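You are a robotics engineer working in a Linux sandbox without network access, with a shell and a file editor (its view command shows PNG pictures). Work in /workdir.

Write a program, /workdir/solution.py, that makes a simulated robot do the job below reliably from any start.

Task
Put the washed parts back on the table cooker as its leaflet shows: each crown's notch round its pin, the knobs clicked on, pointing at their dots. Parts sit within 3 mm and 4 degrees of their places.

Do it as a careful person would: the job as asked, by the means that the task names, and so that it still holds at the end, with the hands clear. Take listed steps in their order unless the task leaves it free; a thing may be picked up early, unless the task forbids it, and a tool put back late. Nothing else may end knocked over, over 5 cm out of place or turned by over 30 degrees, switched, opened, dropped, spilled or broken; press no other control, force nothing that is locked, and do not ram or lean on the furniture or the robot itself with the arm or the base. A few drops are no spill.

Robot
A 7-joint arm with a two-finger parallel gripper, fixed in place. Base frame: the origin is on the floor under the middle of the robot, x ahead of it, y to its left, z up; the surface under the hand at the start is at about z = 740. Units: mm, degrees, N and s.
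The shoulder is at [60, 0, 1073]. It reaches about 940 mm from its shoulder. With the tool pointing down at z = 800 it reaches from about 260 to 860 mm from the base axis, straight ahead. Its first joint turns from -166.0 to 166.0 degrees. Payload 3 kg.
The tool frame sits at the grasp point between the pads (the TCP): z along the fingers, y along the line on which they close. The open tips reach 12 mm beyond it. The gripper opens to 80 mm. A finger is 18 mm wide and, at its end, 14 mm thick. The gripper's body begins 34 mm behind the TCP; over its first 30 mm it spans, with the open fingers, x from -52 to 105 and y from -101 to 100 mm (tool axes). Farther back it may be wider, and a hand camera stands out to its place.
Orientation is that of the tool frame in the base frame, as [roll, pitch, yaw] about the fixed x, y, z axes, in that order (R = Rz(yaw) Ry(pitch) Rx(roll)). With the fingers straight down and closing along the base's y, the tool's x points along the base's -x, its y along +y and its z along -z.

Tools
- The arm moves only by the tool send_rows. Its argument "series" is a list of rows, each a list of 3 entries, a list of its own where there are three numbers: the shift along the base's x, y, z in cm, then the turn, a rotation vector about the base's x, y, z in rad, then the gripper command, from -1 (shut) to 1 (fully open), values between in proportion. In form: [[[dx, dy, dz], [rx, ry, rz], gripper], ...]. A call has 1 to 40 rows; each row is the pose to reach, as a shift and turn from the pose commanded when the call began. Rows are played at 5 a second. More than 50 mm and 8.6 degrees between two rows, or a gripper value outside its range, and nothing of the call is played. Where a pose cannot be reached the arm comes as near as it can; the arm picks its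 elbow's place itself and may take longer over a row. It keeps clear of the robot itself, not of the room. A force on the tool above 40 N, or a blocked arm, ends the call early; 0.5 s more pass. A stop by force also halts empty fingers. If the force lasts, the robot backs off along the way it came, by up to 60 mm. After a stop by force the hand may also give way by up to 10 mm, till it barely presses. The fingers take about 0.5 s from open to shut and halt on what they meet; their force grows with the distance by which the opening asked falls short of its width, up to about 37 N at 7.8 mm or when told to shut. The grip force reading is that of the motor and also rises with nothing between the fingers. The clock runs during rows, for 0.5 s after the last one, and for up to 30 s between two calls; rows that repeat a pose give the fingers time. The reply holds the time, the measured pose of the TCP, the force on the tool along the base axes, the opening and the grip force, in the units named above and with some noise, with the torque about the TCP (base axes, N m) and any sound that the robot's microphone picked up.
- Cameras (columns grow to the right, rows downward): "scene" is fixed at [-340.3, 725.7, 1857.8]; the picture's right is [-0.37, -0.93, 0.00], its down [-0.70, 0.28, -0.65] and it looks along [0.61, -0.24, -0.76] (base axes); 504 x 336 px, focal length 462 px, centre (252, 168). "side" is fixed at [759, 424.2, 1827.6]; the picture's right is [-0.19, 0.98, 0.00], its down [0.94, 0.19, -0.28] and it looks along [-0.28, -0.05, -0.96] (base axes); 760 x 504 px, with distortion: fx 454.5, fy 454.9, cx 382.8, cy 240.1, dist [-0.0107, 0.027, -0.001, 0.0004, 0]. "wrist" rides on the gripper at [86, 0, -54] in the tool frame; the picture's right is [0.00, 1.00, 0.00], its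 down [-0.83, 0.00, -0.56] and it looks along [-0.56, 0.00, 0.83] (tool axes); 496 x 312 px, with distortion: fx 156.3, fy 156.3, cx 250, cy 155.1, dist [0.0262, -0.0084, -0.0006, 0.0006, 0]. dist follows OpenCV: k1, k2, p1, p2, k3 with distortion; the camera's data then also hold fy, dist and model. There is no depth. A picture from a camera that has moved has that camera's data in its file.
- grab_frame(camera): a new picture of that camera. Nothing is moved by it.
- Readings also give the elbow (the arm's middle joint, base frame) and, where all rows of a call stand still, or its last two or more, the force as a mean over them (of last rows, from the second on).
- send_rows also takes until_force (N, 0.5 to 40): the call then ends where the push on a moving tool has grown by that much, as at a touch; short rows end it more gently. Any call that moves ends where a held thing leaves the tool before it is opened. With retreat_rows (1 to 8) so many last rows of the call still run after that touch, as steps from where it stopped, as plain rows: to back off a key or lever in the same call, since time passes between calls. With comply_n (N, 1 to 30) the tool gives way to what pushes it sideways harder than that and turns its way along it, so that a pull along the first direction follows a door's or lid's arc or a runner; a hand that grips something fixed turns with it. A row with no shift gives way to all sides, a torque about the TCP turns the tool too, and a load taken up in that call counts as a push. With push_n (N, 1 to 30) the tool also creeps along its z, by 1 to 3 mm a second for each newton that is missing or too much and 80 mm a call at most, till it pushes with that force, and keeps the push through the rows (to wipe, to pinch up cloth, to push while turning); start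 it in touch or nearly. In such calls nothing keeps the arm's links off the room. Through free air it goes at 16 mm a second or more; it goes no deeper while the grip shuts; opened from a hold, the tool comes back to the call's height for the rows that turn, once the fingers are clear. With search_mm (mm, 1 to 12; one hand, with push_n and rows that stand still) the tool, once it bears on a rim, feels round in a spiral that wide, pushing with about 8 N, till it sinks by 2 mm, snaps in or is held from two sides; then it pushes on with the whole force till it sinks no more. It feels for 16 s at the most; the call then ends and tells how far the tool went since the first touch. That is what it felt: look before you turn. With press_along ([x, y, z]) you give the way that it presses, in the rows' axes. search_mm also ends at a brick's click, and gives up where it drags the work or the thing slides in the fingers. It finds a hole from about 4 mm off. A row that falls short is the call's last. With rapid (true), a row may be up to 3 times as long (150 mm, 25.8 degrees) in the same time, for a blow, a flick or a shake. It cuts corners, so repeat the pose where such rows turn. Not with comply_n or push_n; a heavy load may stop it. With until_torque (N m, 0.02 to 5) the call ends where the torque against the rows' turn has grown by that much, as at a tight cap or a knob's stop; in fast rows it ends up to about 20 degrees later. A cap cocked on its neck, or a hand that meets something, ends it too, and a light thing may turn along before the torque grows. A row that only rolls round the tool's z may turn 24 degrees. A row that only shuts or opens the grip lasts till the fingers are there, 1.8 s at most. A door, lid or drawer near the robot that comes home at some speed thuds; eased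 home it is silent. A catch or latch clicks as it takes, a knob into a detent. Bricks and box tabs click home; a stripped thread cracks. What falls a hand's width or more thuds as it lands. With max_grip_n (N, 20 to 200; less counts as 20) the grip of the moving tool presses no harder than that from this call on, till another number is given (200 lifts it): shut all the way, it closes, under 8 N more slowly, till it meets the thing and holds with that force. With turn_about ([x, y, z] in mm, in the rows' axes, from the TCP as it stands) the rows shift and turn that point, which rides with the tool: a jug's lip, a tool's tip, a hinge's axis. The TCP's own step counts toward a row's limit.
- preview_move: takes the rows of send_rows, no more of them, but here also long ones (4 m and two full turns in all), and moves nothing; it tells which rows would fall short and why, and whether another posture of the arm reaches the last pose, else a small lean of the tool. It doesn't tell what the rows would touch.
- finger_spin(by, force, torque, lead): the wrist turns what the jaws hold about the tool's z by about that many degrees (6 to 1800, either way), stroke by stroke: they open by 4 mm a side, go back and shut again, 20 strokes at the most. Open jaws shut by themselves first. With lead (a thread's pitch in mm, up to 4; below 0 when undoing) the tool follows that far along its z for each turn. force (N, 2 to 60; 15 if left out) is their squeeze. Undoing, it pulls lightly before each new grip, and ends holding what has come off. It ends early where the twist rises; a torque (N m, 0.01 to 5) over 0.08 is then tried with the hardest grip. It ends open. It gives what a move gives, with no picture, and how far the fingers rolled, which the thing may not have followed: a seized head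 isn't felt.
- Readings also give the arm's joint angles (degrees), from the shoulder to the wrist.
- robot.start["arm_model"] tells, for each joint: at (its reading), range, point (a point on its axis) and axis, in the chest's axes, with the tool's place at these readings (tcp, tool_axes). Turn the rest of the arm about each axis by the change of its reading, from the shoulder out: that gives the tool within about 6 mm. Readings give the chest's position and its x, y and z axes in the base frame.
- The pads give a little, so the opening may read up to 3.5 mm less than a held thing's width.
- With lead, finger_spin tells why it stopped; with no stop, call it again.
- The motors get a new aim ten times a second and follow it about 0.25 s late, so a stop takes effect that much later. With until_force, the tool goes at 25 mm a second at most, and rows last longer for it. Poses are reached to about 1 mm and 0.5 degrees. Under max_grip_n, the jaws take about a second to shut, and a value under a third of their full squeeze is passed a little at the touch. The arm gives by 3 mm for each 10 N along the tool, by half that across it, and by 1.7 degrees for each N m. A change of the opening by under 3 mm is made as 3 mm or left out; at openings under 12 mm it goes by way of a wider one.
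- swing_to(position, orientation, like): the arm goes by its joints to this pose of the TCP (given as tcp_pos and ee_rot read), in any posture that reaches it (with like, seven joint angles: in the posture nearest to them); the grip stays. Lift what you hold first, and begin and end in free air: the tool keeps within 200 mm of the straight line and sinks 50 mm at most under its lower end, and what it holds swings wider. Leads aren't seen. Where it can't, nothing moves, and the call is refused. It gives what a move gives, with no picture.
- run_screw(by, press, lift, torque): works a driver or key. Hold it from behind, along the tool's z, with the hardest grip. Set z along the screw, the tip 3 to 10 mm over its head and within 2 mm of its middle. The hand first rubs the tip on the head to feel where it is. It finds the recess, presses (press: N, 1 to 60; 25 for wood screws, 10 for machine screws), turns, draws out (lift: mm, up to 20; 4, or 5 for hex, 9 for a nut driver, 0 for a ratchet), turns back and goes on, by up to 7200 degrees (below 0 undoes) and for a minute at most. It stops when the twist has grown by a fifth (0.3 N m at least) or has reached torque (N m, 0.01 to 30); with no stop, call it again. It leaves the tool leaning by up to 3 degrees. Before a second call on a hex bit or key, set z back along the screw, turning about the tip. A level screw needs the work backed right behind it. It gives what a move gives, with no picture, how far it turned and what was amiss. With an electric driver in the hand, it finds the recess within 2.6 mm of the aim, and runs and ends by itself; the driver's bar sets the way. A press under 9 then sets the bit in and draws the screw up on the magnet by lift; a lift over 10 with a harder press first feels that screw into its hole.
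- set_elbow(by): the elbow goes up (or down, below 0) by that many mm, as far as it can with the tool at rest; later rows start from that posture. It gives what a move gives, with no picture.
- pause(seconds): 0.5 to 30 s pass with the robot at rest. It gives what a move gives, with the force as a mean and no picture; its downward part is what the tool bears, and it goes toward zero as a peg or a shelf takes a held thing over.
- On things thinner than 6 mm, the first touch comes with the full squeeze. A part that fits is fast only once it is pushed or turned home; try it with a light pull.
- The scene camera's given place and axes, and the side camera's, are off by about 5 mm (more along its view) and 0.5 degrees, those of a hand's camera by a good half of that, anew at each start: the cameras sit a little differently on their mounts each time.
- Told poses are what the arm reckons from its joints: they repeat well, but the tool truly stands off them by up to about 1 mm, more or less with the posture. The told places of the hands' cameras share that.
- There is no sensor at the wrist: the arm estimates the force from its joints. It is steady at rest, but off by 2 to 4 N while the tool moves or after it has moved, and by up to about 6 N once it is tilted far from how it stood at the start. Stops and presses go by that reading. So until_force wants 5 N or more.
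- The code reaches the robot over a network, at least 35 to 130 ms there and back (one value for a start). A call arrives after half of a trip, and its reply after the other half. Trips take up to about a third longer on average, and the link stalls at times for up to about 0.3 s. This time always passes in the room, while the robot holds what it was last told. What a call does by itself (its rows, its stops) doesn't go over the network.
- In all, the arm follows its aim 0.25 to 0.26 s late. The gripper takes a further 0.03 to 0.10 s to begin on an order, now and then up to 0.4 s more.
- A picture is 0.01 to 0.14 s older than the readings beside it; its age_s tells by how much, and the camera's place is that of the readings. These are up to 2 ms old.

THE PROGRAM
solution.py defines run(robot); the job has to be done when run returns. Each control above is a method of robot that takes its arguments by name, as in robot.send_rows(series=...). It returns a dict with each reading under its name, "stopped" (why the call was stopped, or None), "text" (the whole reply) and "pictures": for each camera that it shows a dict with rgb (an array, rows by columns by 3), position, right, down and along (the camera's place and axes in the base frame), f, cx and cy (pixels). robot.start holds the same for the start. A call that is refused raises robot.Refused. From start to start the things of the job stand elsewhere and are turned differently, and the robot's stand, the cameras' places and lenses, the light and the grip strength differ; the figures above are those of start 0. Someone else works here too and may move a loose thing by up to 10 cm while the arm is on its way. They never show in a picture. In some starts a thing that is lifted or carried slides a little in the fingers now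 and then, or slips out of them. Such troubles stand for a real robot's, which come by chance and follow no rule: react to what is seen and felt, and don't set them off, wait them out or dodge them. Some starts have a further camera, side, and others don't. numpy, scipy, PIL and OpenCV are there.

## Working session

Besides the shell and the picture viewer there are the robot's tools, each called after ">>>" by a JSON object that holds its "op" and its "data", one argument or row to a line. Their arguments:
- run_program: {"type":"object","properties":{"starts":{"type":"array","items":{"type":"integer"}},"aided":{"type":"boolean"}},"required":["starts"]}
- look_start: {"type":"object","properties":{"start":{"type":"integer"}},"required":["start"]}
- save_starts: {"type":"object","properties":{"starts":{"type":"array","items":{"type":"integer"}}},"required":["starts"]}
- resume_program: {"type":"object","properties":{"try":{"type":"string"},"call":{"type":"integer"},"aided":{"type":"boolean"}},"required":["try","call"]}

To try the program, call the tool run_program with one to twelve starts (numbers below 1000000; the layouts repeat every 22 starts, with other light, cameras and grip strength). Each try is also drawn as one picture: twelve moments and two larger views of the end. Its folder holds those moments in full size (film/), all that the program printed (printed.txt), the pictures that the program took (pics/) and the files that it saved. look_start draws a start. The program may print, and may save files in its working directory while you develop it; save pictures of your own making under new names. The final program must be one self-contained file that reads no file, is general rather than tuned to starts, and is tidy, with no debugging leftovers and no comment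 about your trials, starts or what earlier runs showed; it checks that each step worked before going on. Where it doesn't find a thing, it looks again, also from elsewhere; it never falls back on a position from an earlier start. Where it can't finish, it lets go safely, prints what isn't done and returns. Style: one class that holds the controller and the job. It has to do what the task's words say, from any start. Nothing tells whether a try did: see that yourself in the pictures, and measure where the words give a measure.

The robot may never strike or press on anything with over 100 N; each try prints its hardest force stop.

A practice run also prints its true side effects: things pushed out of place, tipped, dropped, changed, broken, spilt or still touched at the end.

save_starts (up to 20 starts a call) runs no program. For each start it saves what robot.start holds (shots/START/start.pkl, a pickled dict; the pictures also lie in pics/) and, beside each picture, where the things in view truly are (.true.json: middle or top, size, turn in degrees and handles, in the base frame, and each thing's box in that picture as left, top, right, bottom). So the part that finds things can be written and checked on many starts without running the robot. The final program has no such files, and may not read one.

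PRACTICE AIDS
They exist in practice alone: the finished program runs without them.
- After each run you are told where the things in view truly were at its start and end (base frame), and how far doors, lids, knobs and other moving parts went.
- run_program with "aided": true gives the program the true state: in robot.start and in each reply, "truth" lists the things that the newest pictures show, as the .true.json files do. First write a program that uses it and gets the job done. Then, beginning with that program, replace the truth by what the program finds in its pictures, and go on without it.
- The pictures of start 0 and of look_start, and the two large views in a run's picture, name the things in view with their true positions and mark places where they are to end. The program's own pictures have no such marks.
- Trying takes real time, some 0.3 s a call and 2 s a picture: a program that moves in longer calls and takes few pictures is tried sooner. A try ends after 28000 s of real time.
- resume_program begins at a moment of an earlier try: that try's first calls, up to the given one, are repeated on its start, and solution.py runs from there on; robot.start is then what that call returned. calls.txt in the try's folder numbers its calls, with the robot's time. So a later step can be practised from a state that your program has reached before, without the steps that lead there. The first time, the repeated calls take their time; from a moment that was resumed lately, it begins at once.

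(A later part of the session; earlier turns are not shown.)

```bash
cd /workdir; cat src/b_shapes.py
```

```text
# ---------------------------------------------------------------- the cooker, its parts and the hand
# A part's origin is the middle of its underside. The cooker's is on its top, midway between the
# burners, with y towards the back. A part in its place is not turned against the cooker.
# Of a part, `period` is the turn after which it looks the same (0: any), `turns` are those tried
# in a picture, `circles` are what it is found by, and `give` is how it may move between the pads.
# `rests` are the attitudes that it can lie in. If it has to be turned over, it is held by its `rim`
# (radius, from and to what height) and let go at one of the tilts in `stages`; from under 90 it falls upright.

DOWN = np.diag([-1.0, 1.0, -1.0, 1.0])
UPRIGHT, ON_EDGE, OVERTURNED = (frame(pitch=tilt) for tilt in (0, 90, 180))
CAMERA_MOUNT = np.array([[0, -0.8269, -0.5624, 86.4], [1, 0, 0, 0], [0, -0.5624, 0.8269, -54.6], [0, 0, 0, 1]])


def shape_of(solids, edges=(), **facts):
    wire = np.vstack(outlines(solids, 4))[:, :3]
    return SimpleNamespace(solids=solids, edges=np.vstack(edges or [np.zeros((0, 7))]), wire=wire,
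                           hull=wire[ConvexHull(wire).vertices], bounds=np.array([wire.min(0), wire.max(0)]), **facts)


def crown_shape(radius, top, facets):
    solids = [tube(6.2, radius - 0.5, 6, 17.7), tube(7.9, top - 0.6, 17, 24.4), tube(0, radius - 10, 0, 6)]
    edges = [circle(PAINT, 5.9, 21.6, spacing=1.5), circle(CREASE, 7.6, 25, spacing=1.5),
             circle(CREASE, top, 23.6), circle(CREASE, radius, 6, spacing=4),
             circle(CREASE, radius - 10, 0), circle(PAINT, 5.2, 0, spacing=0.7) * (1, -1, 1, 1, -1, 1, 1)]
    edges += [path(CREASE, (x, -np.sqrt(radius ** 2 - x ** 2), 7), (x, -np.sqrt(radius ** 2 - x ** 2), 17), spacing=1.2)
              for x in (-5, 5)]
    edges += [path(SLIT, (radius, 0, 13), (radius, 0, 18), (radius - 3.2, 0, 19.3), at=frame(yaw=yaw), spacing=1.5)
              for yaw in range(-66, 247, 12)]
    return shape_of(solids, edges, kind="crown", radius=radius, facets=facets, period=360, turns=range(0, 12, 2),
                    circles=[(5.9, 21.6, 1), (top, 23.6, 0), (radius, 6, 0)], give=(0.2, 0, 4, 0, 1, 2),
                    rests=[UPRIGHT, ON_EDGE, OVERTURNED], rim=(radius, 6, 17.7), stages=(25, 63, 92))


def cap_shape(radius):
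    solids = [tube(radius - 3, radius, 0, 7.8), tube(0, radius - 1.9, 5, 10)]
    creases = [circle(CREASE, radius - inset, z) for inset, z in ((1.9, 10), (0, 7.8), (0, 0))]
    return shape_of(solids, outlines(solids, 3) + creases, kind="cap", radius=radius, period=0, turns=[0],
                    circles=[(radius, 0, 1), (radius, 7.8, 1)], give=(0, 0, 4, 0, 0, 0),
                    rests=[UPRIGHT, ON_EDGE], rim=(radius, 0, 7.8), stages=(63,))


def support_shape():
    solids = [tube(65.1, 71.9, 0, 8.2)]
    for yaw in range(45, 360, 90):
        solids += [block((29.5, 73.5), (-2.6, 2.6), (35.5, 43.4), yaw), block((66, 73.5), (-2.6, 2.6), (5, 36), yaw)]
    return shape_of(solids, outlines(solids, 3), kind="support", radius=73, period=90, turns=range(0, 90, 3),
                    circles=[(71.9, 0, 1), (71.9, 8.2, 1), (65.1, 0, -1), (65.1, 8.2, -1)], give=(2, 0, 4, 0, 8, 0),
                    rests=[UPRIGHT], stages=())


def ring_shape():
    solids = [tube(23, 28.1, 0, 12), tube(45, 50, 6, 12)]
    edges = [circle(CREASE, r, z, spacing=2.5) for r in (23, 28.1, 45, 50) for z in (0 if r < 40 else 6, 12)]
    for yaw in range(0, 360, 60):
        solids.append(block((27, 46), (-1.75, 1.75), (6, 12), yaw))
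        edges += [path(CREASE, (30, y, z), (43.5, y, z), at=frame(yaw=yaw)) for y in (-1.75, 1.75) for z in (6, 12)]
    return shape_of(solids, edges, kind="ring", radius=50, period=60, turns=range(0, 60, 3),
                    circles=[(r, 12, 0) for r in (23, 28.1, 45, 50)], give=(1, 0, 4, 0, 6, 1),
                    rests=[UPRIGHT, OVERTURNED], rim=(28.1, 0, 6), stages=(80,))


def knob_shape():
    solids = [tube(0, 17.9, 0, 5.7), tube(0, 17, 3, 7.4), block((-5.55, 5.55), (-16.4, 16.4), (5, 23.3))]
    pointer = [(-1.55, 2.8, 24), (-1.55, 15.3, 24), (1.55, 15.3, 24), (1.55, 2.8, 24), (-1.55, 2.8, 24)]
    marks = [path(PAINT, *pointer, spacing=0.8), circle(CREASE, 3.2, 0, spacing=1)]
    return shape_of(solids, outlines(solids, 1.5) + marks, kind="knob", radius=18, period=360, turns=range(0, 360, 6),
                    circles=[(17.9, 0, 1), (17.9, 5.7, 1)], give=(0, 0, 4, 0, 0, 0),
                    rests=[UPRIGHT, frame(roll=95), frame(pitch=125), OVERTURNED], rim=(18, 0, 5.7), stages=(45, 120))


def cooker_shape():
    solids, edges, burners = [block((-200, 200), (-146, 90), (-62, 0))], [], {}
    for x, bore, seat in ((-100, 20.3, 32), (100, 13.4, 25)):
        solids += [tube(bore, seat, 0, 7, x), tube(60.7, 62.5, 0, 7, x)]
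        edges += [circle(PAINT, bore, 6.9, x), circle(CREASE, seat, 7.8, x), circle(CREASE, 60.7, 7, x, spacing=5)]
        burners[x] = [(bore, 6.9, 1), (62.5, 0, 1), (62.5, 7, 1)]
    for x in (-45, 45):
        solids.append(tube(0, 3, 0, 18, x, -118))
        edges += [circle(PAINT, 2.8, 0, x, -92, 0.8), circle(PAINT, 3, 0, x, -118, 1)]
        for dx, y, size in ((-26, -118.8, 1.0), (-17, -137.6, 0.7)):
            flame = size * np.array([(2.3, 0, 0), (0, 5, 0), (-2.3, 0, 0), (0, -3.2, 0), (2.3, 0, 0)])
            edges.append(path(PAINT, *flame, at=frame(x + dx, y), spacing=1.2))
    return shape_of(solids, edges, kind="cooker", height=62, burners=burners)


@lru_cache
def fingers_shape(gap):
    """Both fingers in the tool's frame, each as pad, shank and root."""
    return shape_of([block((-half, half), sorted(side * (gap / 2 + np.array(across))), along)
                     for side in (1, -1)
                     for half, across, along in ((9, (0, 14), (-6, 12)), (10, (4, 21), (-16, -6)), (11, (8, 27), (-35, -16)))])


HAND = shape_of([block((-23, 23), (-103, 103), (-108, -34)), block((-54, -23), (-17, 17), (-85, -44)),
                 block((23, 76), (-10, 10), (-100, -68)), block((76, 112), (-16, 16), (-86, -60)),
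                 block((90, 104), (-16, 16), (-60, -50)), tube(0, 46, -160, -108), tube(0, 54, -290, -160)])
"""Palm, the box on its back, the camera's stalk, the camera and the wrist, in the tool's frame."""
PALM = shape_of([block((-25, 25), (-104, 104), (-108, -34))])
LEAFLET = shape_of([block((-260, 260), (180, 300), (-62, 200)), block((-600, 600), (300, 700), (-62, 200))])
"""The room behind the cooker that the hand keeps out of."""
COOKER, SUPPORT, KNOB = cooker_shape(), support_shape(), knob_shape()
STEPS = {
    "large crown": (crown_shape(30, 25.8, 14), frame(-100, 0, 0.5)),
    "small crown": (crown_shape(23, 19.6, 12), frame(100, 0, 0.5)),
    "large cap": (cap_shape(30), frame(-100, 0, 20)),
    "small cap": (cap_shape(23), frame(100, 0, 20)),
    "left pan support": (SUPPORT, frame(-100, 0, 0)),
    "right pan support": (SUPPORT, frame(100, 0, 0)),
    "coffee pot ring": (ring_shape(), frame(100, 0, 38)),
    "left knob": (KNOB, frame(-45, -118, 0)),
    "right knob": (KNOB, frame(45, -118, 0)),
}
"""The leaflet's order, with each part's shape and its place on the cooker."""


def cooker_guesses(view, area, span, cell):
    """Poses of the cooker that fit the two burners as one view shows them, with their votes."""
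    burners = {x: circle_votes(view, area, span, cell, circles) for x, circles in COOKER.burners.items()}
    yaws = np.arange(0, 360, 2)
    ways = np.c_[np.sin(np.radians(yaws)), np.cos(np.radians(yaws))] / cell
    pairs = np.array([np.minimum(*(shift(votes, -x * way, order=0) for x, votes in burners.items())) for way in ways])
    votes, turn = pairs.max(0), yaws[pairs.argmax(0)]
    return [(area @ frame(x, y, 0, turn[spot]), votes[spot]) for spot, x, y in peaks(votes, span, cell, 2)]


def notch_of(shape, pose, views):
    """A crown's pose, turned by whole ports so that its notch lies where three ports are missing.

    Also tells how clear that is, as the lead over the next best turn, in ports.
    """
    angles = np.radians(np.arange(-90, 270, 6))
    radii = shape.radius - np.array([[0.7], [1.4], [2.1]])
    points = np.dstack([radii * np.cos(angles), radii * np.sin(angles), np.full((3, 60), 18.5)])
    dark = 0
    for view in views:
        grey = np.log(sample(view.grey, project(view, pose, points)).mean(0) + 10)
        dark += np.maximum(np.minimum(grey[1::2], np.roll(grey[1::2], 1)) - grey[::2], 0)
    three = dark + np.roll(dark, 1) + np.roll(dark, -1)
    first, second = np.argsort(three)[:2]
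    return pose @ frame(yaw=12 * first), (three[second] - three[first]) / (np.median(dark) + 0.01)


def flipped(shape, pose):
    """A pose turned over such that the widest stretch of the part stays where it is."""
    widest = max((solid for solid in shape.solids if solid.round), key=lambda solid: solid.outer)
    return pose @ frame(z=widest.low + widest.high) @ OVERTURNED


def side_of(shape, pose, views):
    """A cap's pose with the right side up: the hollow side shows its shaded inner wall across from the camera."""
    pose, shades = flipped(shape, pose) if tilt_of(pose) > 120 else pose, []
    for view in views if tilt_of(pose) < 60 else ():
        x, y, _ = (inverse(pose) @ view.camera)[:3, 3]
        angles, radii = np.arctan2(-y, -x) + np.radians(range(-50, 51, 5)), shape.radius - np.c_[[5, 6, 7, 8, 13]]
        points = np.dstack(np.broadcast_arrays(radii * np.cos(angles), radii * np.sin(angles), 10))
        *wall, floor = sample(view.grey, project(view, pose, points)) + 5
        shades.append(np.median(wall / floor, axis=1).min())
    return pose @ frame(z=10) @ OVERTURNED if shades and np.median(shades) < 0.78 else pose


def grasp_with(tool, width, play, cost, shrinks=4):
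    """A way to hold a part: the tool in its frame, the opening before, the gaps at which it is held, and a cost."""
    return SimpleNamespace(tool=tool, opening=min(width + play, 80), gaps=(max(width - shrinks, 2), width + 4), cost=cost)


def grasps_of(shape, firm):
    """Ways to hold a part by its upper side.

    Firm ones are deep and central, take a crown by its flats, and a knob across its bar, which lines
    the pointer up with the pads. The others only serve to lay a part where it can be taken firmly.
    """
    def grasp(at, z, heading, lean, width, play, cost, aside):
        tool = at @ frame(0, 0, z + min(0.13 * abs(lean), 3), heading) @ frame(aside, pitch=-lean) @ DOWN
        return grasp_with(tool, width, play, cost + (lean / 12) ** 2)

    middle, around = np.eye(4), range(0, 360, 15)
    leans, steep = (0, 5, -5, 10, -10, 20, -20), (30, -30, 40, -40)
    if shape.kind == "crown":
        ways = [(middle, 21, heading, lean, 2 * shape.radius, 16, abs(wrap(heading - 90)) / 60)
                for heading in np.arange(0, 360, 360 / shape.facets) if abs(wrap(heading, 180)) > 25 for lean in leans]
        if not firm:
            ways += [(middle, 21, heading, lean, 2 * shape.radius, 16, 4) for heading in around for lean in leans]
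    elif shape.kind == "cap":
        ways = [(middle, 13, heading, lean, 2 * shape.radius, 16, 0) for heading in around for lean in leans]
    elif shape.kind == "support":
        ways = [(frame(yaw=arm) @ frame(out), 44, heading, lean, 6, 24, (heading == 0) + (out - 40) / 4)
                for arm in range(45, 360, 90) for out in (40, 55, 68)[:1 if firm else 3]
                for heading in (0, 180) for lean in leans + steep]
    elif shape.kind == "ring":
        ways = [(frame(yaw=spoke) @ frame(36.5), 14, heading, lean, 27, 15, 0)
                for spoke in range(0, 360, 60) for heading in (90, 270) for lean in leans + steep * (not firm)]
    else:
        ways = [(middle, 21.5, heading, lean, 11.5, 18, 0) for heading in (90, 270) for lean in leans]
        if not firm:
            ways += [(middle, 22, heading, lean, 33, 18, 1) for heading in (0, 180) for lean in leans]
            ways += [(middle, 13, heading, lean, 36, 14, 2) for heading in around for lean in leans]
    offsets = [(0, 0)] if firm else [(0, 0), (3, 0), (0, 6), (0, -6)] + [(9, 0)] * (shape.kind == "knob")
    return [grasp(at, z + rise, heading, lean, width, play, cost + rise + abs(aside) / 2, aside)
            for at, z, heading, lean, width, play, cost in ways for rise, aside in offsets if rise < 9 or z > 20]


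def turning_grasps(shape):
    """Ways to hold a part by its rim from any side, with the fingers closing along its y."""
    radius, low, high = shape.rim
    contact, grasps = lattice(zs=np.arange(low + 0.25, high, 0.5)), []
    for x, back, side, angle in product((-5, 0, 5), (4, 7, 10, 13), (0, 180), range(0, 360, 5)):
        tool = frame(z=(low + high) / 2, pitch=angle) @ frame(x, 0, back, side) @ DOWN
        across, _, along = carry(inverse(tool), contact).T
        on_pad = 0.5 * np.sum((np.abs(across) < 7.5) & (along < 10.5))
        if on_pad >= 3.5 and clearance(fingers_shape(round(2 * radius) + 16), tool, [(shape, UPRIGHT)], 2) > 0.8:
            grasps.append(grasp_with(tool, 2 * radius, 16, (abs(x) + back) / 5 + max(7 - on_pad, 0)))
    return grasps


def shifting_grasps(shape, pose):
    """Ways to take a part from above just as it lies; it may turn between the pads, and so get narrower."""
    centre, grasps = at_height(middle_of(shape, pose), lowest(shape, pose) + 15), []
    for heading, lean, aside in product(range(0, 360, 15), (0, 5, -5, 10, -10, 20, -20), (0, 5, -5)):
        tool = inverse(pose) @ centre @ frame(yaw=heading) @ frame(aside, pitch=-lean) @ DOWN
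        across = carry(inverse(tool), shape.hull)[:, 1]
        if np.ptp(across) < 68:
            tool = tool @ frame(y=(across.min() + across.max()) / 2)
            grasps.append(grasp_with(tool, np.ptp(across), 12, abs(aside) / 2 + (lean / 12) ** 2, shrinks=40))
    return grasps
```

```bash
cd /workdir; sed -n 1,380p src/c_job.py
```

```text
# ---------------------------------------------------------------- the job

TABLE = 740.0
SURE = {"cooker": 0.4, "support": 0.45, "ring": 0.42, "cap": 0.52, "crown": 0.4, "knob": 0.55}
"""The share of its edges that a thing has to show to count as seen; the least mistakable come first."""
LYING, LOOSE = (5, 5, 0, 0, 0, 5), (4, 4, 4, 5, 5, 5)
"""How far a fit may shift and turn a thing that lies on a level top, and one that may lie askew."""
LEVEL_BONUS = 0.08
"""How much better a part has to fit askew than level to be taken as askew."""
EASY = 14
"""The cost up to which a plan is taken as it is."""
NO_PLAN = SimpleNamespace(cost=50, grasp=None)
"""What any plan has to beat."""
PROBES = ((0, 0), (0, 0), (2, 0), (-1, 1.7), (-1, -1.7), (1, 1.7), (-2, 0), (1, -1.7))
"""Where round its place a part is lowered, one after the other, until it sits."""


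class CookerJob:
    """Moves the arm, keeps track of the cooker and its parts, and fits them one by one.

    A step that goes wrong raises one of `self.troubles`; the job then frees the hand and tries it anew.
    """

    def __init__(self, robot):
        self.robot = robot
        self.troubles = (RuntimeError, LookupError, robot.Refused)
        self.reading = robot.start
        self.shoulder = np.add(robot.start["chest position"], robot.start["arm_model"]["point"][1])
        self.aim = self.measured()
        self.drift = np.eye(4)
        self.mount_error = np.eye(4)
        self.opening = 80.0
        self.cooker = frame(z=TABLE + COOKER.height)
        self.cooker_known = False
        self.poses = {}     # loose parts as last seen
        self.homes = {}     # loose parts as first seen
        self.upset = {}     # where parts are that may not lie upright
        self.seated = []
        self.held = None
        self.mishaps = []   # tool poses that weren't reached, or at which a grasp went wrong

    # ------------------------------------------------------------ moving

    def measured(self):
        return frame(*self.reading["tcp_pos"], *self.reading["ee_rot"][::-1])

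    @property
    def tool(self):
        """The commanded pose, shifted to agree with the poses that come with the pictures."""
        return self.drift @ self.aim

    @property
    def table(self):
        return raised(self.cooker, -COOKER.height)

    @property
    def safe_height(self):
        return self.cooker[2, 3] + 85

    def on_table(self, pose):
        return frame(*pose[:2, 3], self.table[2, 3])

    def lies_flat(self, pose):
        return tilt_of(pose) < 0.5 and abs(pose[2, 3] - self.table[2, 3]) < 0.5

    def bearing(self, pose):
        return np.degrees(np.arctan2(pose[..., 1, 3] - self.shoulder[1], pose[..., 0, 3] - self.shoulder[0]))

    def heading(self, tool):
        """Where the hand camera faces, counted so that it runs on through the last joint's range."""
        middle = self.bearing(tool) + 45
        return middle + wrap(yaw_of(tool @ DOWN) - middle)

    def strain(self, tools):
        """A cost that rises near the elbow's stops, a straight wrist and the last joint's stops, with the elbow up."""
        along = tools[..., :3, 2]
        back = tools[..., :3, 3] - 207 * along - self.shoulder
        forearm = unit(back * (1, 1, 0))
        for _ in range(3):
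            across = unit(forearm - dot(forearm, along) * along)
            wrist = back - 88 * across
            stretch, out = np.sqrt(dot(wrist, wrist)), unit(wrist * (1, 1, 0))
            slope = np.arcsin(wrist[..., 2:] / stretch) - np.arccos(np.minimum((stretch + 47600 / stretch) / 785.6, 1)) - 0.211
            forearm, under = (np.cos(angle) * out + np.sin(angle) * UP for angle in (slope, slope - np.pi / 2))
            bend = np.arcsin(dot(along, under)) + 2 * np.maximum(np.abs(dot(along, np.cross(out, UP))) - 0.6, 0)
            forearm -= np.maximum(0.2 - bend, 0) * under
        wound = np.degrees(np.arctan2(-dot(across, tools[..., :3, 1]), -dot(across, tools[..., :3, 0])))
        cost = 0
        for value, easy, scale, most in ((stretch, 665, 18, 708), (-stretch, -250, 15, -210),
                                         (-np.degrees(bend), -10, 5, 20), (np.abs(wrap(wound - 45)), 120, 20, 152)):
            cost = cost + np.where(value > most, np.inf, (np.maximum(value - easy, 0) / scale) ** 2)
        return cost[..., 0]

    def way(self, start, end, step, load=DOWN):
        """Tool poses on the way, such that the frame `load` in the tool's goes straight and tilts evenly."""
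        first, last = (untwist(tool @ load @ frame(yaw=-yaw_of(tool @ load))) for tool in (start, end))
        yaw, turn = yaw_of(start @ load), self.heading(end) - self.heading(start)
        turn += wrap(yaw_of(end @ load) - yaw - turn)
        angle = abs(turn) + np.linalg.norm((last - first)[3:])
        length = np.linalg.norm((last - first)[:3]) + np.radians(angle) * np.linalg.norm(load[:3, 3])
        shares = np.linspace(0, 1, int(max(length / step, angle / 8)) + 2)[1:]
        return np.array([twist(first + (last - first) * s) @ frame(yaw=yaw + turn * s) @ inverse(load) for s in shares])

    def play(self, poses, **options):
        """Sends poses as rows and returns why the arm stopped early, if it did."""
        for first in range(0, len(poses), 40):
            start, rows = self.tool, []
            for pose in poses[first:first + 40]:
                turn = Rotation.from_matrix(pose[:3, :3] @ start[:3, :3].T).as_rotvec()
                rows.append([((pose - start)[:3, 3] / 10).tolist(), turn.tolist(), self.opening / 40 - 1])
            self.reading = self.robot.send_rows(series=rows, **options)
            self.aim = inverse(self.drift) @ pose
            error = untwist(inverse(self.aim) @ self.measured())
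            astray = self.reading["stopped"] or np.abs(error).max() > 2.5
            self.aim = self.measured() if astray else self.aim @ twist(0.25 * error)
            if self.held and abs(self.reading["finger_gap"] - self.held.gap) > 3.5:
                raise RuntimeError("it slipped in the fingers")
            if astray:
                break
        return self.reading["stopped"]

    def rows_to(self, goals, step):
        poses = [self.tool]
        for goal in goals:
            poses += [*self.way(poses[-1], goal, step, self.held.load if self.held else DOWN), goal]
        return poses[1:]

    def arrived(self, goal, within):
        return np.abs(untwist(inverse(goal) @ self.tool)).max() < within

    def move(self, *goals, step=40.0):
        """Goes through free air from goal to goal, and makes up for a near miss."""
        stop = self.play(self.rows_to(goals, step))
        if not stop and self.arrived(goals[-1], 15) and not self.arrived(goals[-1], 2.5):
            stop = self.play(self.rows_to(goals[-1:], step))
        if stop or not self.arrived(goals[-1], 5):
            self.mishaps.append(goals[-1])
            raise RuntimeError(f"the arm didn't arrive ({stop or 'out of reach'})")

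    def feel(self, goal, force, step=3.0):
        """Goes slowly towards a goal and tells whether it touched something on the way."""
        return bool(self.play(self.rows_to([goal], step), until_force=force))

    def travel(self, goal):
        """Takes the empty hand up and across, clear of all that stands on the table, to a goal or to above it."""
        way = self.way(self.tool, goal, 100)
        z = self.safe_height + max((way[:, 2, 3] - lowest(HAND, way)).max() - 15, 0)
        self.move(*(at_height(tool, max(tool[2, 3], z)) for tool in (self.tool, goal)))

    def unwind(self):
        """Swings an arm whose wrist has turned over, or whose first joint nears its stop, back to its first posture."""
        joints, start = self.reading["joint angles"], self.robot.start
        if abs(joints[0]) > 140 or abs(joints[4]) > 90 and joints[5] < 0:
            high = at_height(self.tool, start["tcp_pos"][2])
            self.play(self.rows_to([high, frame(*start["tcp_pos"] - high[:3, 3]) @ high], 40))
            self.reading = self.robot.swing_to(
                position=start["tcp_pos"], orientation=start["ee_rot"], like=start["joint angles"])
            self.aim = self.measured()

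    def grip(self, opening):
        self.opening = float(opening)
        self.play([self.tool] * 2)
        return self.reading["finger_gap"]

    # ------------------------------------------------------------ seeing

    def look(self):
        view = make_view(self.robot.grab_frame(camera="wrist")["pictures"]["wrist"])
        view.tool = view.camera @ inverse(CAMERA_MOUNT)
        view.camera = view.camera @ self.mount_error
        view.screens = [(fingers_shape(round(self.reading["finger_gap"]) - 1), view.tool), (PALM, view.tool)]
        self.drift = frame(*(view.tool[:3, 3] - self.reading["tcp_pos"]))
        return view

    def look_at(self, spot, away, turn=0.0, lean=0.0):
        """Looks at a spot from `away` mm, leaning further in or out where the arm asks for it."""
        self.opening = 80.0
        for lean in sorted(range(-25, 51, 5), key=lambda other: abs(other - lean)):
            tool = frame(*spot[:3, 3], self.bearing(spot), -lean) @ frame(z=away, yaw=turn) @ DOWN
            tool = at_height(tool, max(tool[2, 3], self.safe_height + max(lean - 25, 0) * 2))
            clear = not self.cooker_known or clearance(HAND, tool, [(LEAFLET, self.cooker)]) > 0
            if clear and self.strain(tool) + self.shyness(tool) < 3:
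                self.travel(tool)
                return self.look()
        raise LookupError("a spot is too far off to be looked at")

    def look_down_on(self, pose, earlier):
        """Looks from close by and straight above, and from another side than the earlier views."""
        def cost(tool):
            swing = abs(self.heading(tool) - self.heading(self.tool)) / 150
            same = sum(abs(wrap(self.heading(tool) - self.heading(view.tool))) < 70 for view in earlier)
            strain = max(self.strain(tool), self.strain(at_height(tool, self.safe_height)))
            return swing + 4 * same + strain + self.bother(tool, 80, self.things())

        tool = min((frame(*pose[:3, 3], heading) @ frame(71, 0, 78) @ DOWN for heading in range(0, 360, 20)), key=cost)
        if cost(tool) > NO_PLAN.cost:
            raise LookupError("a spot can't be looked at from above")
        self.travel(tool)
        self.feel(tool, 10, step=5)
        return self.look()

    def things(self, but=None):
        """The cooker and the parts whose poses are known, each as its shape and pose."""
        poses = {**self.poses, **{name: self.cooker @ STEPS[name][1] for name in self.seated}}
        return [(COOKER, self.cooker)] + [(STEPS[name][0], pose) for name, pose in poses.items() if name != but]

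    def fit(self, shape, pose, views, screens, spread, axes=None):
        """The pose near a given one that fits the views best, and the share of edges that agree."""
        axes = frame(*pose[:3, 3]) if axes is None else axes
        offset = inverse(axes) @ pose
        step, agreement = align(shape, views, screens, lambda x: [axes @ twist(x) @ offset] * len(views), spread)
        fewest = 0.4 * sum(len(visible_edges(shape, pose, view, []).points) for view in views)
        return axes @ twist(step) @ offset, agreement.sum() / max(len(agreement), fewest, 30)

    def examine(self, shape, pose, views, screens, askew=False):
        """Fits a part of which only the rough place and attitude are known."""
        for steps in np.array([(-4, -2, 0, 2, 4), (-1.2, -0.6, 0, 0.6, 1.2)]):
            if askew or abs(pose[2, 2]) > 0.65:
                turned = [pose @ frame(yaw=yaw) for yaw in shape.turns]
            else:
                turned = [spun(shape, pose, yaw=yaw) for yaw in range(0, 360, 8)]
            pose = best_match(shape, turned, lattice(steps, steps), views, screens)
            if askew:
                tilted = [spun(shape, pose, pitch=pitch, roll=roll) for pitch in 6 * steps for roll in 6 * steps]
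                pose = best_match(shape, tilted, lattice(steps, steps, 1.5 * steps), views, screens)
            pose, score = self.fit(shape, pose, views, screens, LOOSE if askew else LYING)
        return pose, score

    def could_lie(self, name, pose, slack):
        """Whether a part could lie at a pose: touching the table or a thing, not sunk into one, and not by the leaflet."""
        shape, others = STEPS[name][0], self.things(but=name)
        middle = middle_of(shape, pose)
        mistaken = any(abs(other.radius - shape.radius) < 15 and apart(middle_of(other, at), middle) < 10 for other, at in others[1:])
        mistaken |= tilt_of(pose) > 90 and any(apart(self.table @ frame(x), self.on_table(middle)) < 12 for x in COOKER.burners)
        gap = min(clearance(shape, pose, others), lowest(shape, pose) - self.table[2, 3])
        return not mistaken and abs(gap) < slack and distance(LEAFLET.solids, (inverse(self.cooker) @ middle)[None, :3, 3]) > 0

    def spot(self, name, views, area, span):
        """The best match for an upright part on a level area, leaving out what is known to be something else."""
        shape, others = STEPS[name][0], self.things(but=name)
        votes = [circle_votes(view, area, span, 2, shape.circles) for view in views]
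        found = []
        for cell, x, y in peaks(np.max(votes, axis=0), span, 2, 12):
            pose = area @ frame(x, y)
            if len(found) < 4 and all(apart(pose, other) > 15 for _, other in others) and self.could_lie(name, pose, 2.5):
                view = views[np.argmax([each[cell] for each in votes])]
                found.append(self.examine(shape, pose, [view], others))
                if found[-1][1] > SURE[shape.kind] + 0.15:
                    break
        return max(found, key=lambda match: match[1], default=(None, 0))

    def weigh(self, name, guess, views):
        """The best match for a part near a guess: in its place, level in each of its rests, or askew and either way up."""
        shape, others, place = STEPS[name][0], self.things(but=name), self.cooker @ STEPS[name][1]
        middle = middle_of(shape, guess)
        over_cooker = distance(COOKER.solids, (inverse(self.cooker) @ raised(self.on_table(middle), 30))[None, :3, 3]) < 0
        ground = raised(self.on_table(middle), COOKER.height * over_cooker)
        level = [pose for pose in [place] + [ground @ set_down(shape, rest) for rest in shape.rests]
                 if apart(middle_of(shape, pose), middle) < 25]
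        askew = [guess, flipped(shape, guess)][:1 + (shape.kind in ("crown", "ring", "knob"))]
        found = [self.examine(shape, start, views, others) for start in level]
        found += [(pose, score - LEVEL_BONUS) for pose, score in (self.examine(shape, start, views, others, True) for start in askew)]
        return max(((pose, score * self.could_lie(name, pose, 6)) for pose, score in found), key=lambda match: match[1])

    def guesses(self, name, views, near):
        """The likeliest poses near a spot for a part that may lie in any attitude, on top of something or leaning on it."""
        spots = near[:3, 3] + lattice(*[range(-204, 205, 12)] * 2)
        spots = spots[carry(inverse(self.cooker), spots)[:, 1] < LEAFLET.bounds[0, 1]]
        poses = circle_search(views, STEPS[name][0].circles, spots, self.table[2, 3] + np.array([-5, 115]))
        return [pose for pose in poses[:60] if self.could_lie(name, pose, 16)][:5]

    def find_cooker(self):
        """Tries what the cameras take for the cooker; failing that, looks round with the hand."""
        area, span = frame(300, 0, self.cooker[2, 3]), (700, 1000)
        views = [make_view(picture) for picture in self.robot.start["pictures"].values()]
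        for bearing in (0, 40, -40, 80, -80):
            guesses = [guess for view in views for guess in cooker_guesses(view, area, span, 4)]
            for pose, _ in sorted(guesses, key=lambda guess: -guess[1])[:3]:
                with suppress(LookupError):
                    if self.confirm_cooker(pose):
                        return self.calibrate()
            views = [self.look_at(frame(yaw=bearing) @ frame(550, 0, TABLE), 330),
                     make_view(self.robot.grab_frame(camera="scene")["pictures"]["scene"])]
        raise RuntimeError("it wasn't found")

    def confirm_cooker(self, guess):
        if not 300 < np.linalg.norm(guess[:2, 3] - self.shoulder[:2]) < 960:
            return False
        view = self.look_at(guess, 240)
        near = cooker_guesses(view, guess, (260, 260), 2)[0][0]
        matches = [self.fit(COOKER, pose, [view], self.fitted_on(pose), (5, 5, 3, 0, 0, 2))
                   for pose in (near, near @ frame(yaw=180), guess)]
        pose, score = max(matches, key=lambda match: match[1])
        if score > SURE["cooker"]:
            self.cooker = at_height(pose, guess[2, 3])
        return score > SURE["cooker"]

    def fitted_on(self, cooker):
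        return [(STEPS[name][0], cooker @ STEPS[name][1]) for name in self.seated]

    def calibrate(self):
        """Measures the cooker's pose and the camera's seat on the hand together, from all round."""
        views = [self.look_at(self.cooker @ frame(0, -45), away, turn, lean)
                 for away, turn, lean in ((130, -85, 0), (110, 0, 25), (170, 85, 0), (120, 165, 0), (100, 0, -15))]

        def poses_for(x):
            return [view.camera @ inverse(view.camera @ twist(x[:6])) @ self.cooker @ twist(x[6:]) for view in views]

        x, agreement = align(COOKER, views, self.fitted_on(self.cooker), poses_for,
                             (4, 4, 4, 1, 1, 1, 5, 5, 1, 0, 0, 2), (8, 6, 4, 3, 2, 1.5, 1.5))
        if agreement.mean() < SURE["cooker"]:
            raise RuntimeError("the views of it don't agree")
        self.mount_error = self.mount_error @ twist(x[:6])
        self.cooker = self.cooker @ twist(x[6:])
        self.cooker_known = True

    def survey(self, turn=0):
        """Looks over the table round the cooker for all parts that are still to be fitted."""
        views = [self.look_at(self.table @ frame(x, y), 270, turn) for x, y in ((320, -120), (0, -230), (-320, -120))]
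        self.poses = {}
        for name in sorted(STEPS, key=lambda name: list(SURE).index(STEPS[name][0].kind)):
            if name not in self.seated:
                pose, score = self.spot(name, views, self.table @ frame(0, -30), (560, 360))
                if score > 0.8 * SURE[STEPS[name][0].kind]:
                    self.poses[name] = pose

    def study_crown(self, shape, pose, screens, views):
        """Adds views from above until a crown's notch is clear; gives its pose and a score."""
        above = []
        for _ in range(3):
            above.append(self.look_down_on(pose, above))
            pose, score = self.examine(shape, pose, above, screens)
            pose, lead = notch_of(shape, pose, above)
            if lead > 0.6:
                break
        views += above
        return pose, (score + 0.1 * min(lead, 1)) * (lead > 0.25)

    def measure(self, name, near, turn):
        """The pose of a part that lies upright on the table near a spot, the fit's score and the views."""
        shape, near = STEPS[name][0], self.on_table(near)
        views = [self.look_at(near, 140, turn)]
        pose, score = self.spot(name, views, near, (200, 200))
        doubtful = score > 0.8 * SURE[shape.kind] and (apart(pose, near) > 30 or score < SURE[shape.kind] + 0.1)
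        if doubtful and shape.kind != "crown":
            views.append(self.look_at(pose, 120, turn + 60))
            pose, score = self.examine(shape, pose, views, self.things(but=name))
        return pose, score, views

    def rummage(self, name, near, turn):
        """The pose of a part that lies anyhow near a spot, the fit's score and the views."""
        sure, sides = SURE[STEPS[name][0].kind], (-75, 45, 165)
        views = [self.look_at(self.on_table(near), 230, turn + side) for side in sides]
        likely, found = [], [(None, 0, views)]
        for guess in [near] * int(tilt_of(near) > 60) + self.guesses(name, views, near):
            if all(score < sure + 0.15 and apart(pose, guess) > 15 for pose, score in likely):
                likely.append(self.weigh(name, guess, views))
        for guess, score in sorted(likely, key=lambda match: -match[1])[:3]:
            if score > 0.55 * sure and all(match[1] < sure for match in found):
                views, sides = [self.look_at(guess, 110, turn + side) for side in sides[::-1]], sides[::-1]
                found.append((*self.weigh(name, guess, views), views))
        return max(found, key=lambda match: match[1])

    def leads(self, name):
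        """Spots to look for a part at: where it or its like was last seen or lost, what a survey finds, all round."""
        if name in self.poses:
            yield self.poses.pop(name), 0
        for other, spot in list(self.upset.items()):
            if STEPS[other][0] is STEPS[name][0]:
                yield spot, 0
        for turn, x in ((0, 0), (30, -190), (-30, 190)):
            self.survey(turn)
            if name in self.poses:
                yield self.poses.pop(name), turn
            yield self.cooker @ frame(x, -90), turn

    def locate(self, name):
        """Finds and measures a loose part."""
```

```bash
cd /workdir; sed -n 381,900p src/c_job.py
```

```text
        shape = STEPS[name][0]
        for near, turn in self.leads(name):
            for method, share in ((self.rummage, 0.85), (self.measure, 1))[::1 if name in self.upset else -1]:
                with suppress(LookupError):
                    pose, score, views = method(name, near, turn)
                    if shape.kind == "crown" and score > 0.8 * SURE["crown"] and tilt_of(pose) < 0.5:
                        pose, score = self.study_crown(shape, pose, self.things(but=name), [])
                    if score > share * SURE[shape.kind]:
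                        return side_of(shape, pose, views) if shape.kind == "cap" else pose
        raise RuntimeError("it wasn't found")

    # ------------------------------------------------------------ planning

    def stoop(self, tools):
        """A cost that rises as the hand or the fingertips come near to the table."""
        return sum((np.maximum(self.table[2, 3] + wanted - lowest(shape, tools), 0) / scale) ** 3
                   for shape, wanted, scale in ((HAND, 16, 4.5), (fingers_shape(40), 1.5, 1)))

    def shyness(self, tool):
        """A cost for a pose like one at which something went wrong."""
        return 5 * sum(apart(self.on_table(tool), self.on_table(other)) < 30
                       and np.linalg.norm(untwist(inverse(other) @ tool)[3:]) < 25 for other in self.mishaps)

    def known_table(self):
        """The corners, in the cooker's frame, of the stretch of table that the cooker and the parts took up."""
        things = [(COOKER, self.cooker)] + [(STEPS[name][0], pose) for name, pose in self.homes.items()]
        points = np.vstack([carry(inverse(self.cooker) @ pose, shape.hull) for shape, pose in things])
        return points.min(0)[:2], points.max(0)[:2]

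    def bother(self, tool, opening, things):
        """A cost that rises as the hand or its open fingers come near to things, or reach sideways past the parts."""
        (left, _), (right, _) = self.known_table()
        xs = carry(inverse(self.cooker) @ tool, HAND.hull)[:, 0]
        crowding = sum((max(wanted - clearance(shape, tool, things, wanted), 0) / scale) ** 3
                       for shape, wanted, scale in ((HAND, 16, 4.5), (fingers_shape(round(opening)), 7, 2.5)))
        return crowding + (max(left - xs.min(), xs.max() - right, 0) / 25) ** 3 + self.shyness(tool)

    def plan(self, name, start, ends, grasps, best=NO_PLAN, extra=0.0):
        """The cheapest grasp that suits a pose of the part and one of the poses it may go to, if it beats `best`."""
        things = self.things(but=name) + [(LEAFLET, self.cooker)]
        tools = np.array([grasp.tool for grasp in grasps])
        picks, puts = start @ tools, np.array(ends)[:, None] @ tools
        costs = (extra + np.array([grasp.cost for grasp in grasps]) + self.strain(picks) + self.stoop(picks)
                 + self.strain(puts) + self.stoop(puts) + np.abs(self.heading(puts) - self.heading(picks)) / 150)
        at_pick = {}
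        for e, g in zip(*np.unravel_index(np.argsort(costs, axis=None)[:np.sum(costs < best.cost)], costs.shape)):
            grasp, pick, put, cost = grasps[g], picks[g], puts[e, g], costs[e, g]
            if cost < best.cost and g not in at_pick:
                at_pick[g] = self.bother(pick, grasp.opening, things)
            cost += at_pick.get(g, 0)
            if cost < best.cost:
                cost += self.bother(put, grasp.opening, things)
            if cost < best.cost:
                load = inverse(grasp.tool) if tilt_of(start) < 60 else DOWN
                cost += self.strain(self.way(*(at_height(tool, self.safe_height) for tool in (pick, put)), 60, load)).max() / 4
            if cost < best.cost:
                best = SimpleNamespace(cost=cost, grasp=grasp, end=ends[e], load=load)
        return best

    def free_spots(self, name, room):
        """A few free spots on the known stretch of table, those near the part and with `room` round them first."""
        shape, others = STEPS[name][0], self.things(but=name) + [(LEAFLET, self.cooker)]
        low, high = self.known_table()
        rated = []
        for x, y, _ in lattice(*map(np.arange, low + shape.radius, high - shape.radius + 1, (20, 20))):
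            spot = self.table @ frame(x, y)
            free = clearance(shape, spot, others, room)
            if free > 10:
                rated.append((apart(spot, self.poses[name]) + 4 * (room - free), spot))
        spots = []
        for _, spot in sorted(rated, key=lambda pair: pair[0]):
            if len(spots) < 12 and all(apart(spot, other) > 35 for other in spots):
                spots.append(spot)
        return spots

    def plan_fitting(self, name, start, best=NO_PLAN):
        shape, place = STEPS[name]
        ends = [self.cooker @ place @ frame(yaw=yaw) for yaw in range(0, 360, shape.period or 45)]
        return self.plan(name, start, ends, grasps_of(shape, firm=True), best)

    def plan_laying(self, name, best):
        """A plan to lay a part flat on the table, where and turned so that it is easy to fit."""
        def effort(grasp):
            tool = self.poses[name] @ grasp.tool
            return grasp.cost + self.strain(tool) + self.stoop(tool) + self.bother(tool, grasp.opening, self.things(but=name))

        shape, easy = STEPS[name][0], SimpleNamespace(cost=0.6 * EASY, grasp=None)
        grasps = sorted(grasps_of(shape, firm=False), key=effort)[:80]
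        for spot in self.free_spots(name, 25):
            rests = [spot @ frame(yaw=yaw) for yaw in range(0, shape.period or 1, 30)]
            rests = [rest @ frame(yaw=yaw) for rest in rests if self.plan_fitting(name, rest, easy).grasp
                     for yaw in range(0, 360, shape.period or 45)]
            if rests:
                best = self.plan(name, self.poses[name], rests, grasps, best)
            if best.cost < EASY:
                break
        return best

    def plan_turning(self, name, best):
        """A plan to set a part that lies on its side or upside down as near to upright as can be.

        The hand can lean furthest at the cooker's front corners, so a part that is hard to turn is first taken there.
        """
        shape, start = STEPS[name][0], self.poses[name]
        level, grasps = np.degrees(np.arctan2(*np.round(start[2, 1::-1], 2))), turning_grasps(shape)
        turns = np.array([frame(yaw=yaw) for yaw in range(0, 360, 15)])
        corners = [self.cooker @ frame(x, -117) for x in (-171, 171)]
        places = np.vstack([spot @ turns for spot in corners + self.free_spots(name, 60)[:6]])
        for tilt, heading in product(shape.stages, range(0, 360, 30)):
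            axes = frame(yaw=level + heading)
            turned = [SimpleNamespace(**{**vars(grasp), "tool": axes @ grasp.tool}) for grasp in grasps]
            turned = [grasp for grasp in turned if self.stoop(start @ grasp.tool) < best.cost]
            if turned and tilt < tilt_of(start) - 20:
                ends = places @ set_down(shape, frame(pitch=tilt) @ inverse(axes))
                best = self.plan(name, start, ends, turned, best, tilt / 10 + 8 * (tilt > 90) + abs(wrap(heading, 180)) / 45)
        grasps = shifting_grasps(shape, start)
        if best.cost < 30 or not grasps or any(apart(corner, middle_of(shape, start)) < 55 for corner in corners):
            return best
        return self.plan(name, start, np.vstack([corner @ turns for corner in corners]) @ set_down(shape, start), grasps, best)

    # ------------------------------------------------------------ handling a part

    def pick(self, name, plan):
        """Takes a part, with a look on the way down and one at how it then sits in the fingers."""
        shape, others, start, grasp = STEPS[name][0], self.things(but=name), self.poses[name], plan.grasp
        self.mishaps.append(start @ grasp.tool)
        self.opening = grasp.opening
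        above = withdrawn(start @ grasp.tool, 40)
        self.travel(above)
        bumped = self.feel(above, 10, step=5)
        pose, score = self.fit(shape, start, [self.look()], others, LYING) if tilt_of(start) < 60 else (start, 1)
        if score < 0.75 * SURE[shape.kind] and not bumped:
            raise RuntimeError("it isn't where it was")
        goal = pose @ grasp.tool
        bumped = bumped or self.feel(withdrawn(goal, 8), 10, step=5) or self.feel(goal, 8, step=2)
        if not self.arrived(goal, 2.5 if bumped else 4):
            raise RuntimeError("the hand didn't get down to it")
        if not grasp.gaps[0] < self.grip(0) < grasp.gaps[1]:
            raise RuntimeError("the fingers didn't shut on it as they should")
        view = self.look()
        seen, score = self.fit(shape, pose, [view], others, LYING)
        in_hand = inverse(view.tool) @ (seen if score > 0.75 * SURE[shape.kind] else pose)
        if shape is KNOB:
            in_hand[:3, :3] = grasp.tool[:3, :3].T
        self.mishaps.pop()
        del self.poses[name]
        self.held = SimpleNamespace(name=name, shape=shape, grasp=grasp, pose=in_hand, gap=self.reading["finger_gap"],
                                    load=plan.load, start=pose, way_back=pose if tilt_of(start) < 0.5 else plan.end)

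    def holding_at(self, pose):
        """The tool pose that puts the held part at a pose."""
        return pose @ inverse(self.held.pose)

    def bring(self, goal):
        """Carries the held part to a tool pose, as low as the table and what stands between allow."""
        held, things = self.held, self.things()
        margins = ((held.shape, held.pose, 11 + 0.2 * held.shape.radius), (HAND, np.eye(4), 6),
                   (fingers_shape(round(held.gap)), np.eye(4), 6))
        for z in np.arange(max(self.tool[2, 3] + 6, goal[2, 3]), self.safe_height + 70, 5):
            start, end = at_height(self.tool, z), at_height(goal, z)
            way = self.way(start, end, 25, held.load)
            if all(lowest(shape, way @ offset).min() > self.table[2, 3] + 5
                   and all(clearance(shape, tool @ offset, things, margin) >= margin for tool in way)
                   for shape, offset, margin in margins):
                break
        self.move(start, end, goal, step=30)

    def check_hold(self, view):
        """Measures where the part sits in the fingers now, in case it has slid or swung there."""
        held = self.held
        axes = frame(*view.tool[:3, 3], yaw_of(view.tool @ DOWN))
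        before, swing = view.tool @ held.pose, 4 * held.shape.give[4]
        swung = [axes @ frame(pitch=pitch) @ inverse(axes) @ before for pitch in np.arange(-swing, swing + 1, 2)]
        match = best_match(held.shape, swung, lattice(zs=np.arange(-12, 7)), [view], [])
        if held.shape.kind == "ring":
            match = best_match(held.shape, [match @ frame(yaw=yaw) for yaw in range(-14, 15, 2)], lattice(), [view], [])
        match, score = self.fit(held.shape, match, [view], [], held.shape.give, axes)
        moved = np.linalg.norm(carry(match, held.shape.wire) - carry(before, held.shape.wire), axis=1).max()
        if moved > 1.5 and score > self.fit(held.shape, before, [view], [], np.zeros(6))[1] + 0.05:
            held.pose = inverse(view.tool) @ match

    def check_cooker(self, view):
        """The cooker's pose as seen in the same picture as the held part."""
        screens = self.things()[1:] + [(self.held.shape, view.tool @ self.held.pose)]
        pose, score = self.fit(COOKER, self.cooker, [view], screens, (1, 1, 0, 0, 0, 0.2))
        if score < 0.6 * SURE["cooker"] or apart(pose, self.cooker) > 4:
            self.cooker_known = False
            raise RuntimeError("the cooker isn't where it was")
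        return pose

    def misfit(self, name, pose):
        """How far a part is from its place: sideways, upwards, in tilt and in turn."""
        shape, place = STEPS[name]
        off = inverse(self.cooker @ place) @ pose
        turn = abs(wrap(yaw_of(off), shape.period)) if shape.period else 0.0
        return np.array([np.hypot(*off[:2, 3]), off[2, 3], tilt_of(off), turn])

    def find_hole(self, target):
        """Lets the held part feel round for its hole or spindle, and then sets it straight."""
        self.play([self.tool] * 2, push_n=8, search_mm=4, press_along=[0, 0, -1])
        straight = frame(*(self.tool @ self.held.pose)[:3, 3] + [0, 0, 0.4], yaw_of(target))
        self.play(self.rows_to([self.holding_at(straight)], 10))

    def click_on(self):
        """Presses the held knob home; if no click is heard, a light pull tells whether it is fast."""
        self.feel(raised(self.tool, -14), 25, step=2)
        return "snap" in str(self.reading.get("heard")) or self.feel(raised(self.tool, 5), 6, step=1)

    def seat(self, name, end):
        """Lowers the held part onto its place until it sits there, and lets go."""
        held, place = self.held, inverse(self.cooker) @ end
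        searches = held.shape.kind in ("crown", "knob")
        entry = 22 if held.shape is KNOB else 15
        self.bring(raised(self.holding_at(end), entry + 10))
        for x, y in PROBES[:3 if searches else None]:
            view = self.look()
            self.check_hold(view)
            target = self.check_cooker(view) @ frame(x, y) @ place
            goal = self.holding_at(target)
            self.move(raised(goal, entry - 4), step=10)
            self.feel(raised(goal, -7), 8)
            if searches and self.tool[2, 3] - goal[2, 3] > 2.2:
                self.find_hole(target)
            self.check_hold(self.look())
            misfit = self.misfit(name, self.tool @ held.pose)
            if held.shape is KNOB:
                if np.all(misfit < (4, 7, 6, 2.5)) and self.click_on():
                    return self.let_go()
            elif np.all(misfit < (4, 2, 4, 2.5)):
                return self.let_go()
            self.move(raised(self.tool, 10), raised(goal, entry + 10), step=10)
        raise RuntimeError("it wouldn't sit in its place")

    def lay(self, rest):
        """Sets the held part down on the table and lets go."""
        name, goal = self.held.name, self.holding_at(rest)
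        self.bring(raised(goal, 12 if apart(goal, self.tool) > 60 else 8))
        self.feel(raised(goal, -12), 8, step=2)
        self.let_go()
        self.poses[name] = rest
        if self.lies_flat(rest):
            self.upset.pop(name, None)

    def let_go(self):
        """Opens the fingers and leaves upwards, or backwards from a part that may tip towards the hand."""
        held, self.held = self.held, None
        pose = self.poses[held.name] = self.tool @ held.pose
        self.grip(max(held.grasp.opening - 3, held.gap + 10))
        self.move(raised(self.tool, 45) if tilt_of(pose) < 20 else self.tool @ frame(z=-45), step=15)

    def sits(self, name, views):
        """Whether the views show a part in its place."""
        (shape, place), others = STEPS[name], self.things(but=name)
        pose, score = self.fit(shape, self.cooker @ place, views, others, LYING)
        askew, askew_score = self.fit(shape, pose, views, others, LOOSE)
        if askew_score > score + LEVEL_BONUS:
            pose, score = askew, askew_score
        return score > 0.7 * SURE[shape.kind] and np.all(self.misfit(name, pose) < (2.8, 2.5, 5, 3.5))

    def check_place(self, name):
        """Looks from two sides at a part that was let go, and tells whether it sits as it should."""
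        shape, pose = STEPS[name][0], self.poses[name]
        views = [self.look()]
        if shape.kind == "crown":
            pose, score = self.study_crown(shape, self.cooker @ STEPS[name][1], self.things(but=name), views)
            if not score or self.misfit(name, pose)[3] > 3.5:
                return False
        else:
            turn = self.heading(self.tool) - self.bearing(self.tool)
            views.append(self.look_at(pose, 110, turn + (90 if turn < 45 else -90)))
        return self.sits(name, views)

    def free_hand(self):
        """Lays what is still held on the table, opens the fingers and goes up."""
        held, self.held = self.held, None
        if held and self.grip(0) > 2:
            self.held, held.gap = held, self.reading["finger_gap"]
            self.lay(held.way_back)
        elif held:
            back = (held.start - self.tool)[:2, 3]
            self.upset[held.name] = frame(*back * min(60 / np.linalg.norm(back), 1)) @ self.on_table(self.tool)
        elif self.reading["finger_gap"] > 2:
            self.grip(min(max(self.opening, self.reading["finger_gap"] + 12), 80))
        self.unwind()
        self.travel(self.tool)
        self.grip(80)

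    # ------------------------------------------------------------ the steps

    def prepare(self):
        self.find_cooker()
        self.survey()
        for left, right in (("left pan support", "right pan support"), ("left knob", "right knob")):
            if left in self.poses and right in self.poses:
                self.poses[left], self.poses[right] = sorted(
                    (self.poses[left], self.poses[right]), key=lambda pose: (inverse(self.cooker) @ pose)[0, 3])
        self.homes = dict(self.poses)

    def take_a_step(self, name):
        """Fits a loose part, or lays it where it is nearer to being fitted; tells whether it was fitted."""
        self.unwind()
        start = self.poses[name] = self.upset[name] = self.locate(name)
        if self.lies_flat(start):
            self.homes.setdefault(name, self.upset.pop(name))
        knob = STEPS[name][0] is KNOB
        if not knob and np.all(self.misfit(name, start)[:3] < (3, 3, 6)) and self.check_place(name):
            return True
        plan = fitting = self.plan_fitting(name, start) if tilt_of(start) < 0.5 else NO_PLAN
        if plan.cost > EASY and tilt_of(start) < 85:
            plan = self.plan_laying(name, plan)
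        if plan.cost > EASY and tilt_of(start) > 45 and STEPS[name][0].stages:
            plan = self.plan_turning(name, plan)
        if plan is NO_PLAN:
            raise RuntimeError("it can't be reached")
        self.pick(name, plan)
        if plan is not fitting:
            self.lay(plan.end)
            return False
        self.seat(name, plan.end)
        if not knob and not self.check_place(name):
            self.upset[name] = self.poses[name]
            raise RuntimeError("it doesn't sit as it should")
        return True

    def fit_part(self, name):
        if not self.cooker_known:
            self.find_cooker()
        if not any(self.take_a_step(name) for _ in range(5)):
            raise RuntimeError("it won't lie so that it can be fitted")
        del self.poses[name]
        self.upset.pop(name, None)
        self.seated.append(name)

    def inspect(self):
        """Looks the finished cooker over and tells which parts aren't in their places."""
        views = [self.look_at(self.cooker @ frame(x, -60), 130, turn) for x, turn in ((70, 120), (0, 30), (-70, -60))]
        return [name for name in self.seated if STEPS[name][0].kind != "crown" and not self.sits(name, views)]

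    def insist(self, what, step, *arguments, tries=8):
        for _ in range(tries):
            try:
                step(*arguments)
                return True
            except self.troubles as trouble:
                print(f"{what}: {trouble}")
            for _ in range(3):
                with suppress(*self.troubles):
                    self.free_hand()
                    break
        return False

    def run(self):
        amiss = []
        if self.insist("cooker", self.prepare, tries=3) and all(self.insist(name, self.fit_part, name) for name in STEPS):
            with suppress(*self.troubles):
                amiss = self.inspect()
        with suppress(*self.troubles):
            self.travel(at_height(self.tool, self.safe_height + 80))
        missing = [name for name in STEPS if name not in self.seated or name in amiss]
        print("Not done: " + ", ".join(missing) if missing else "All parts are in their places.")


def run(robot):
    CookerJob(robot).run()
```

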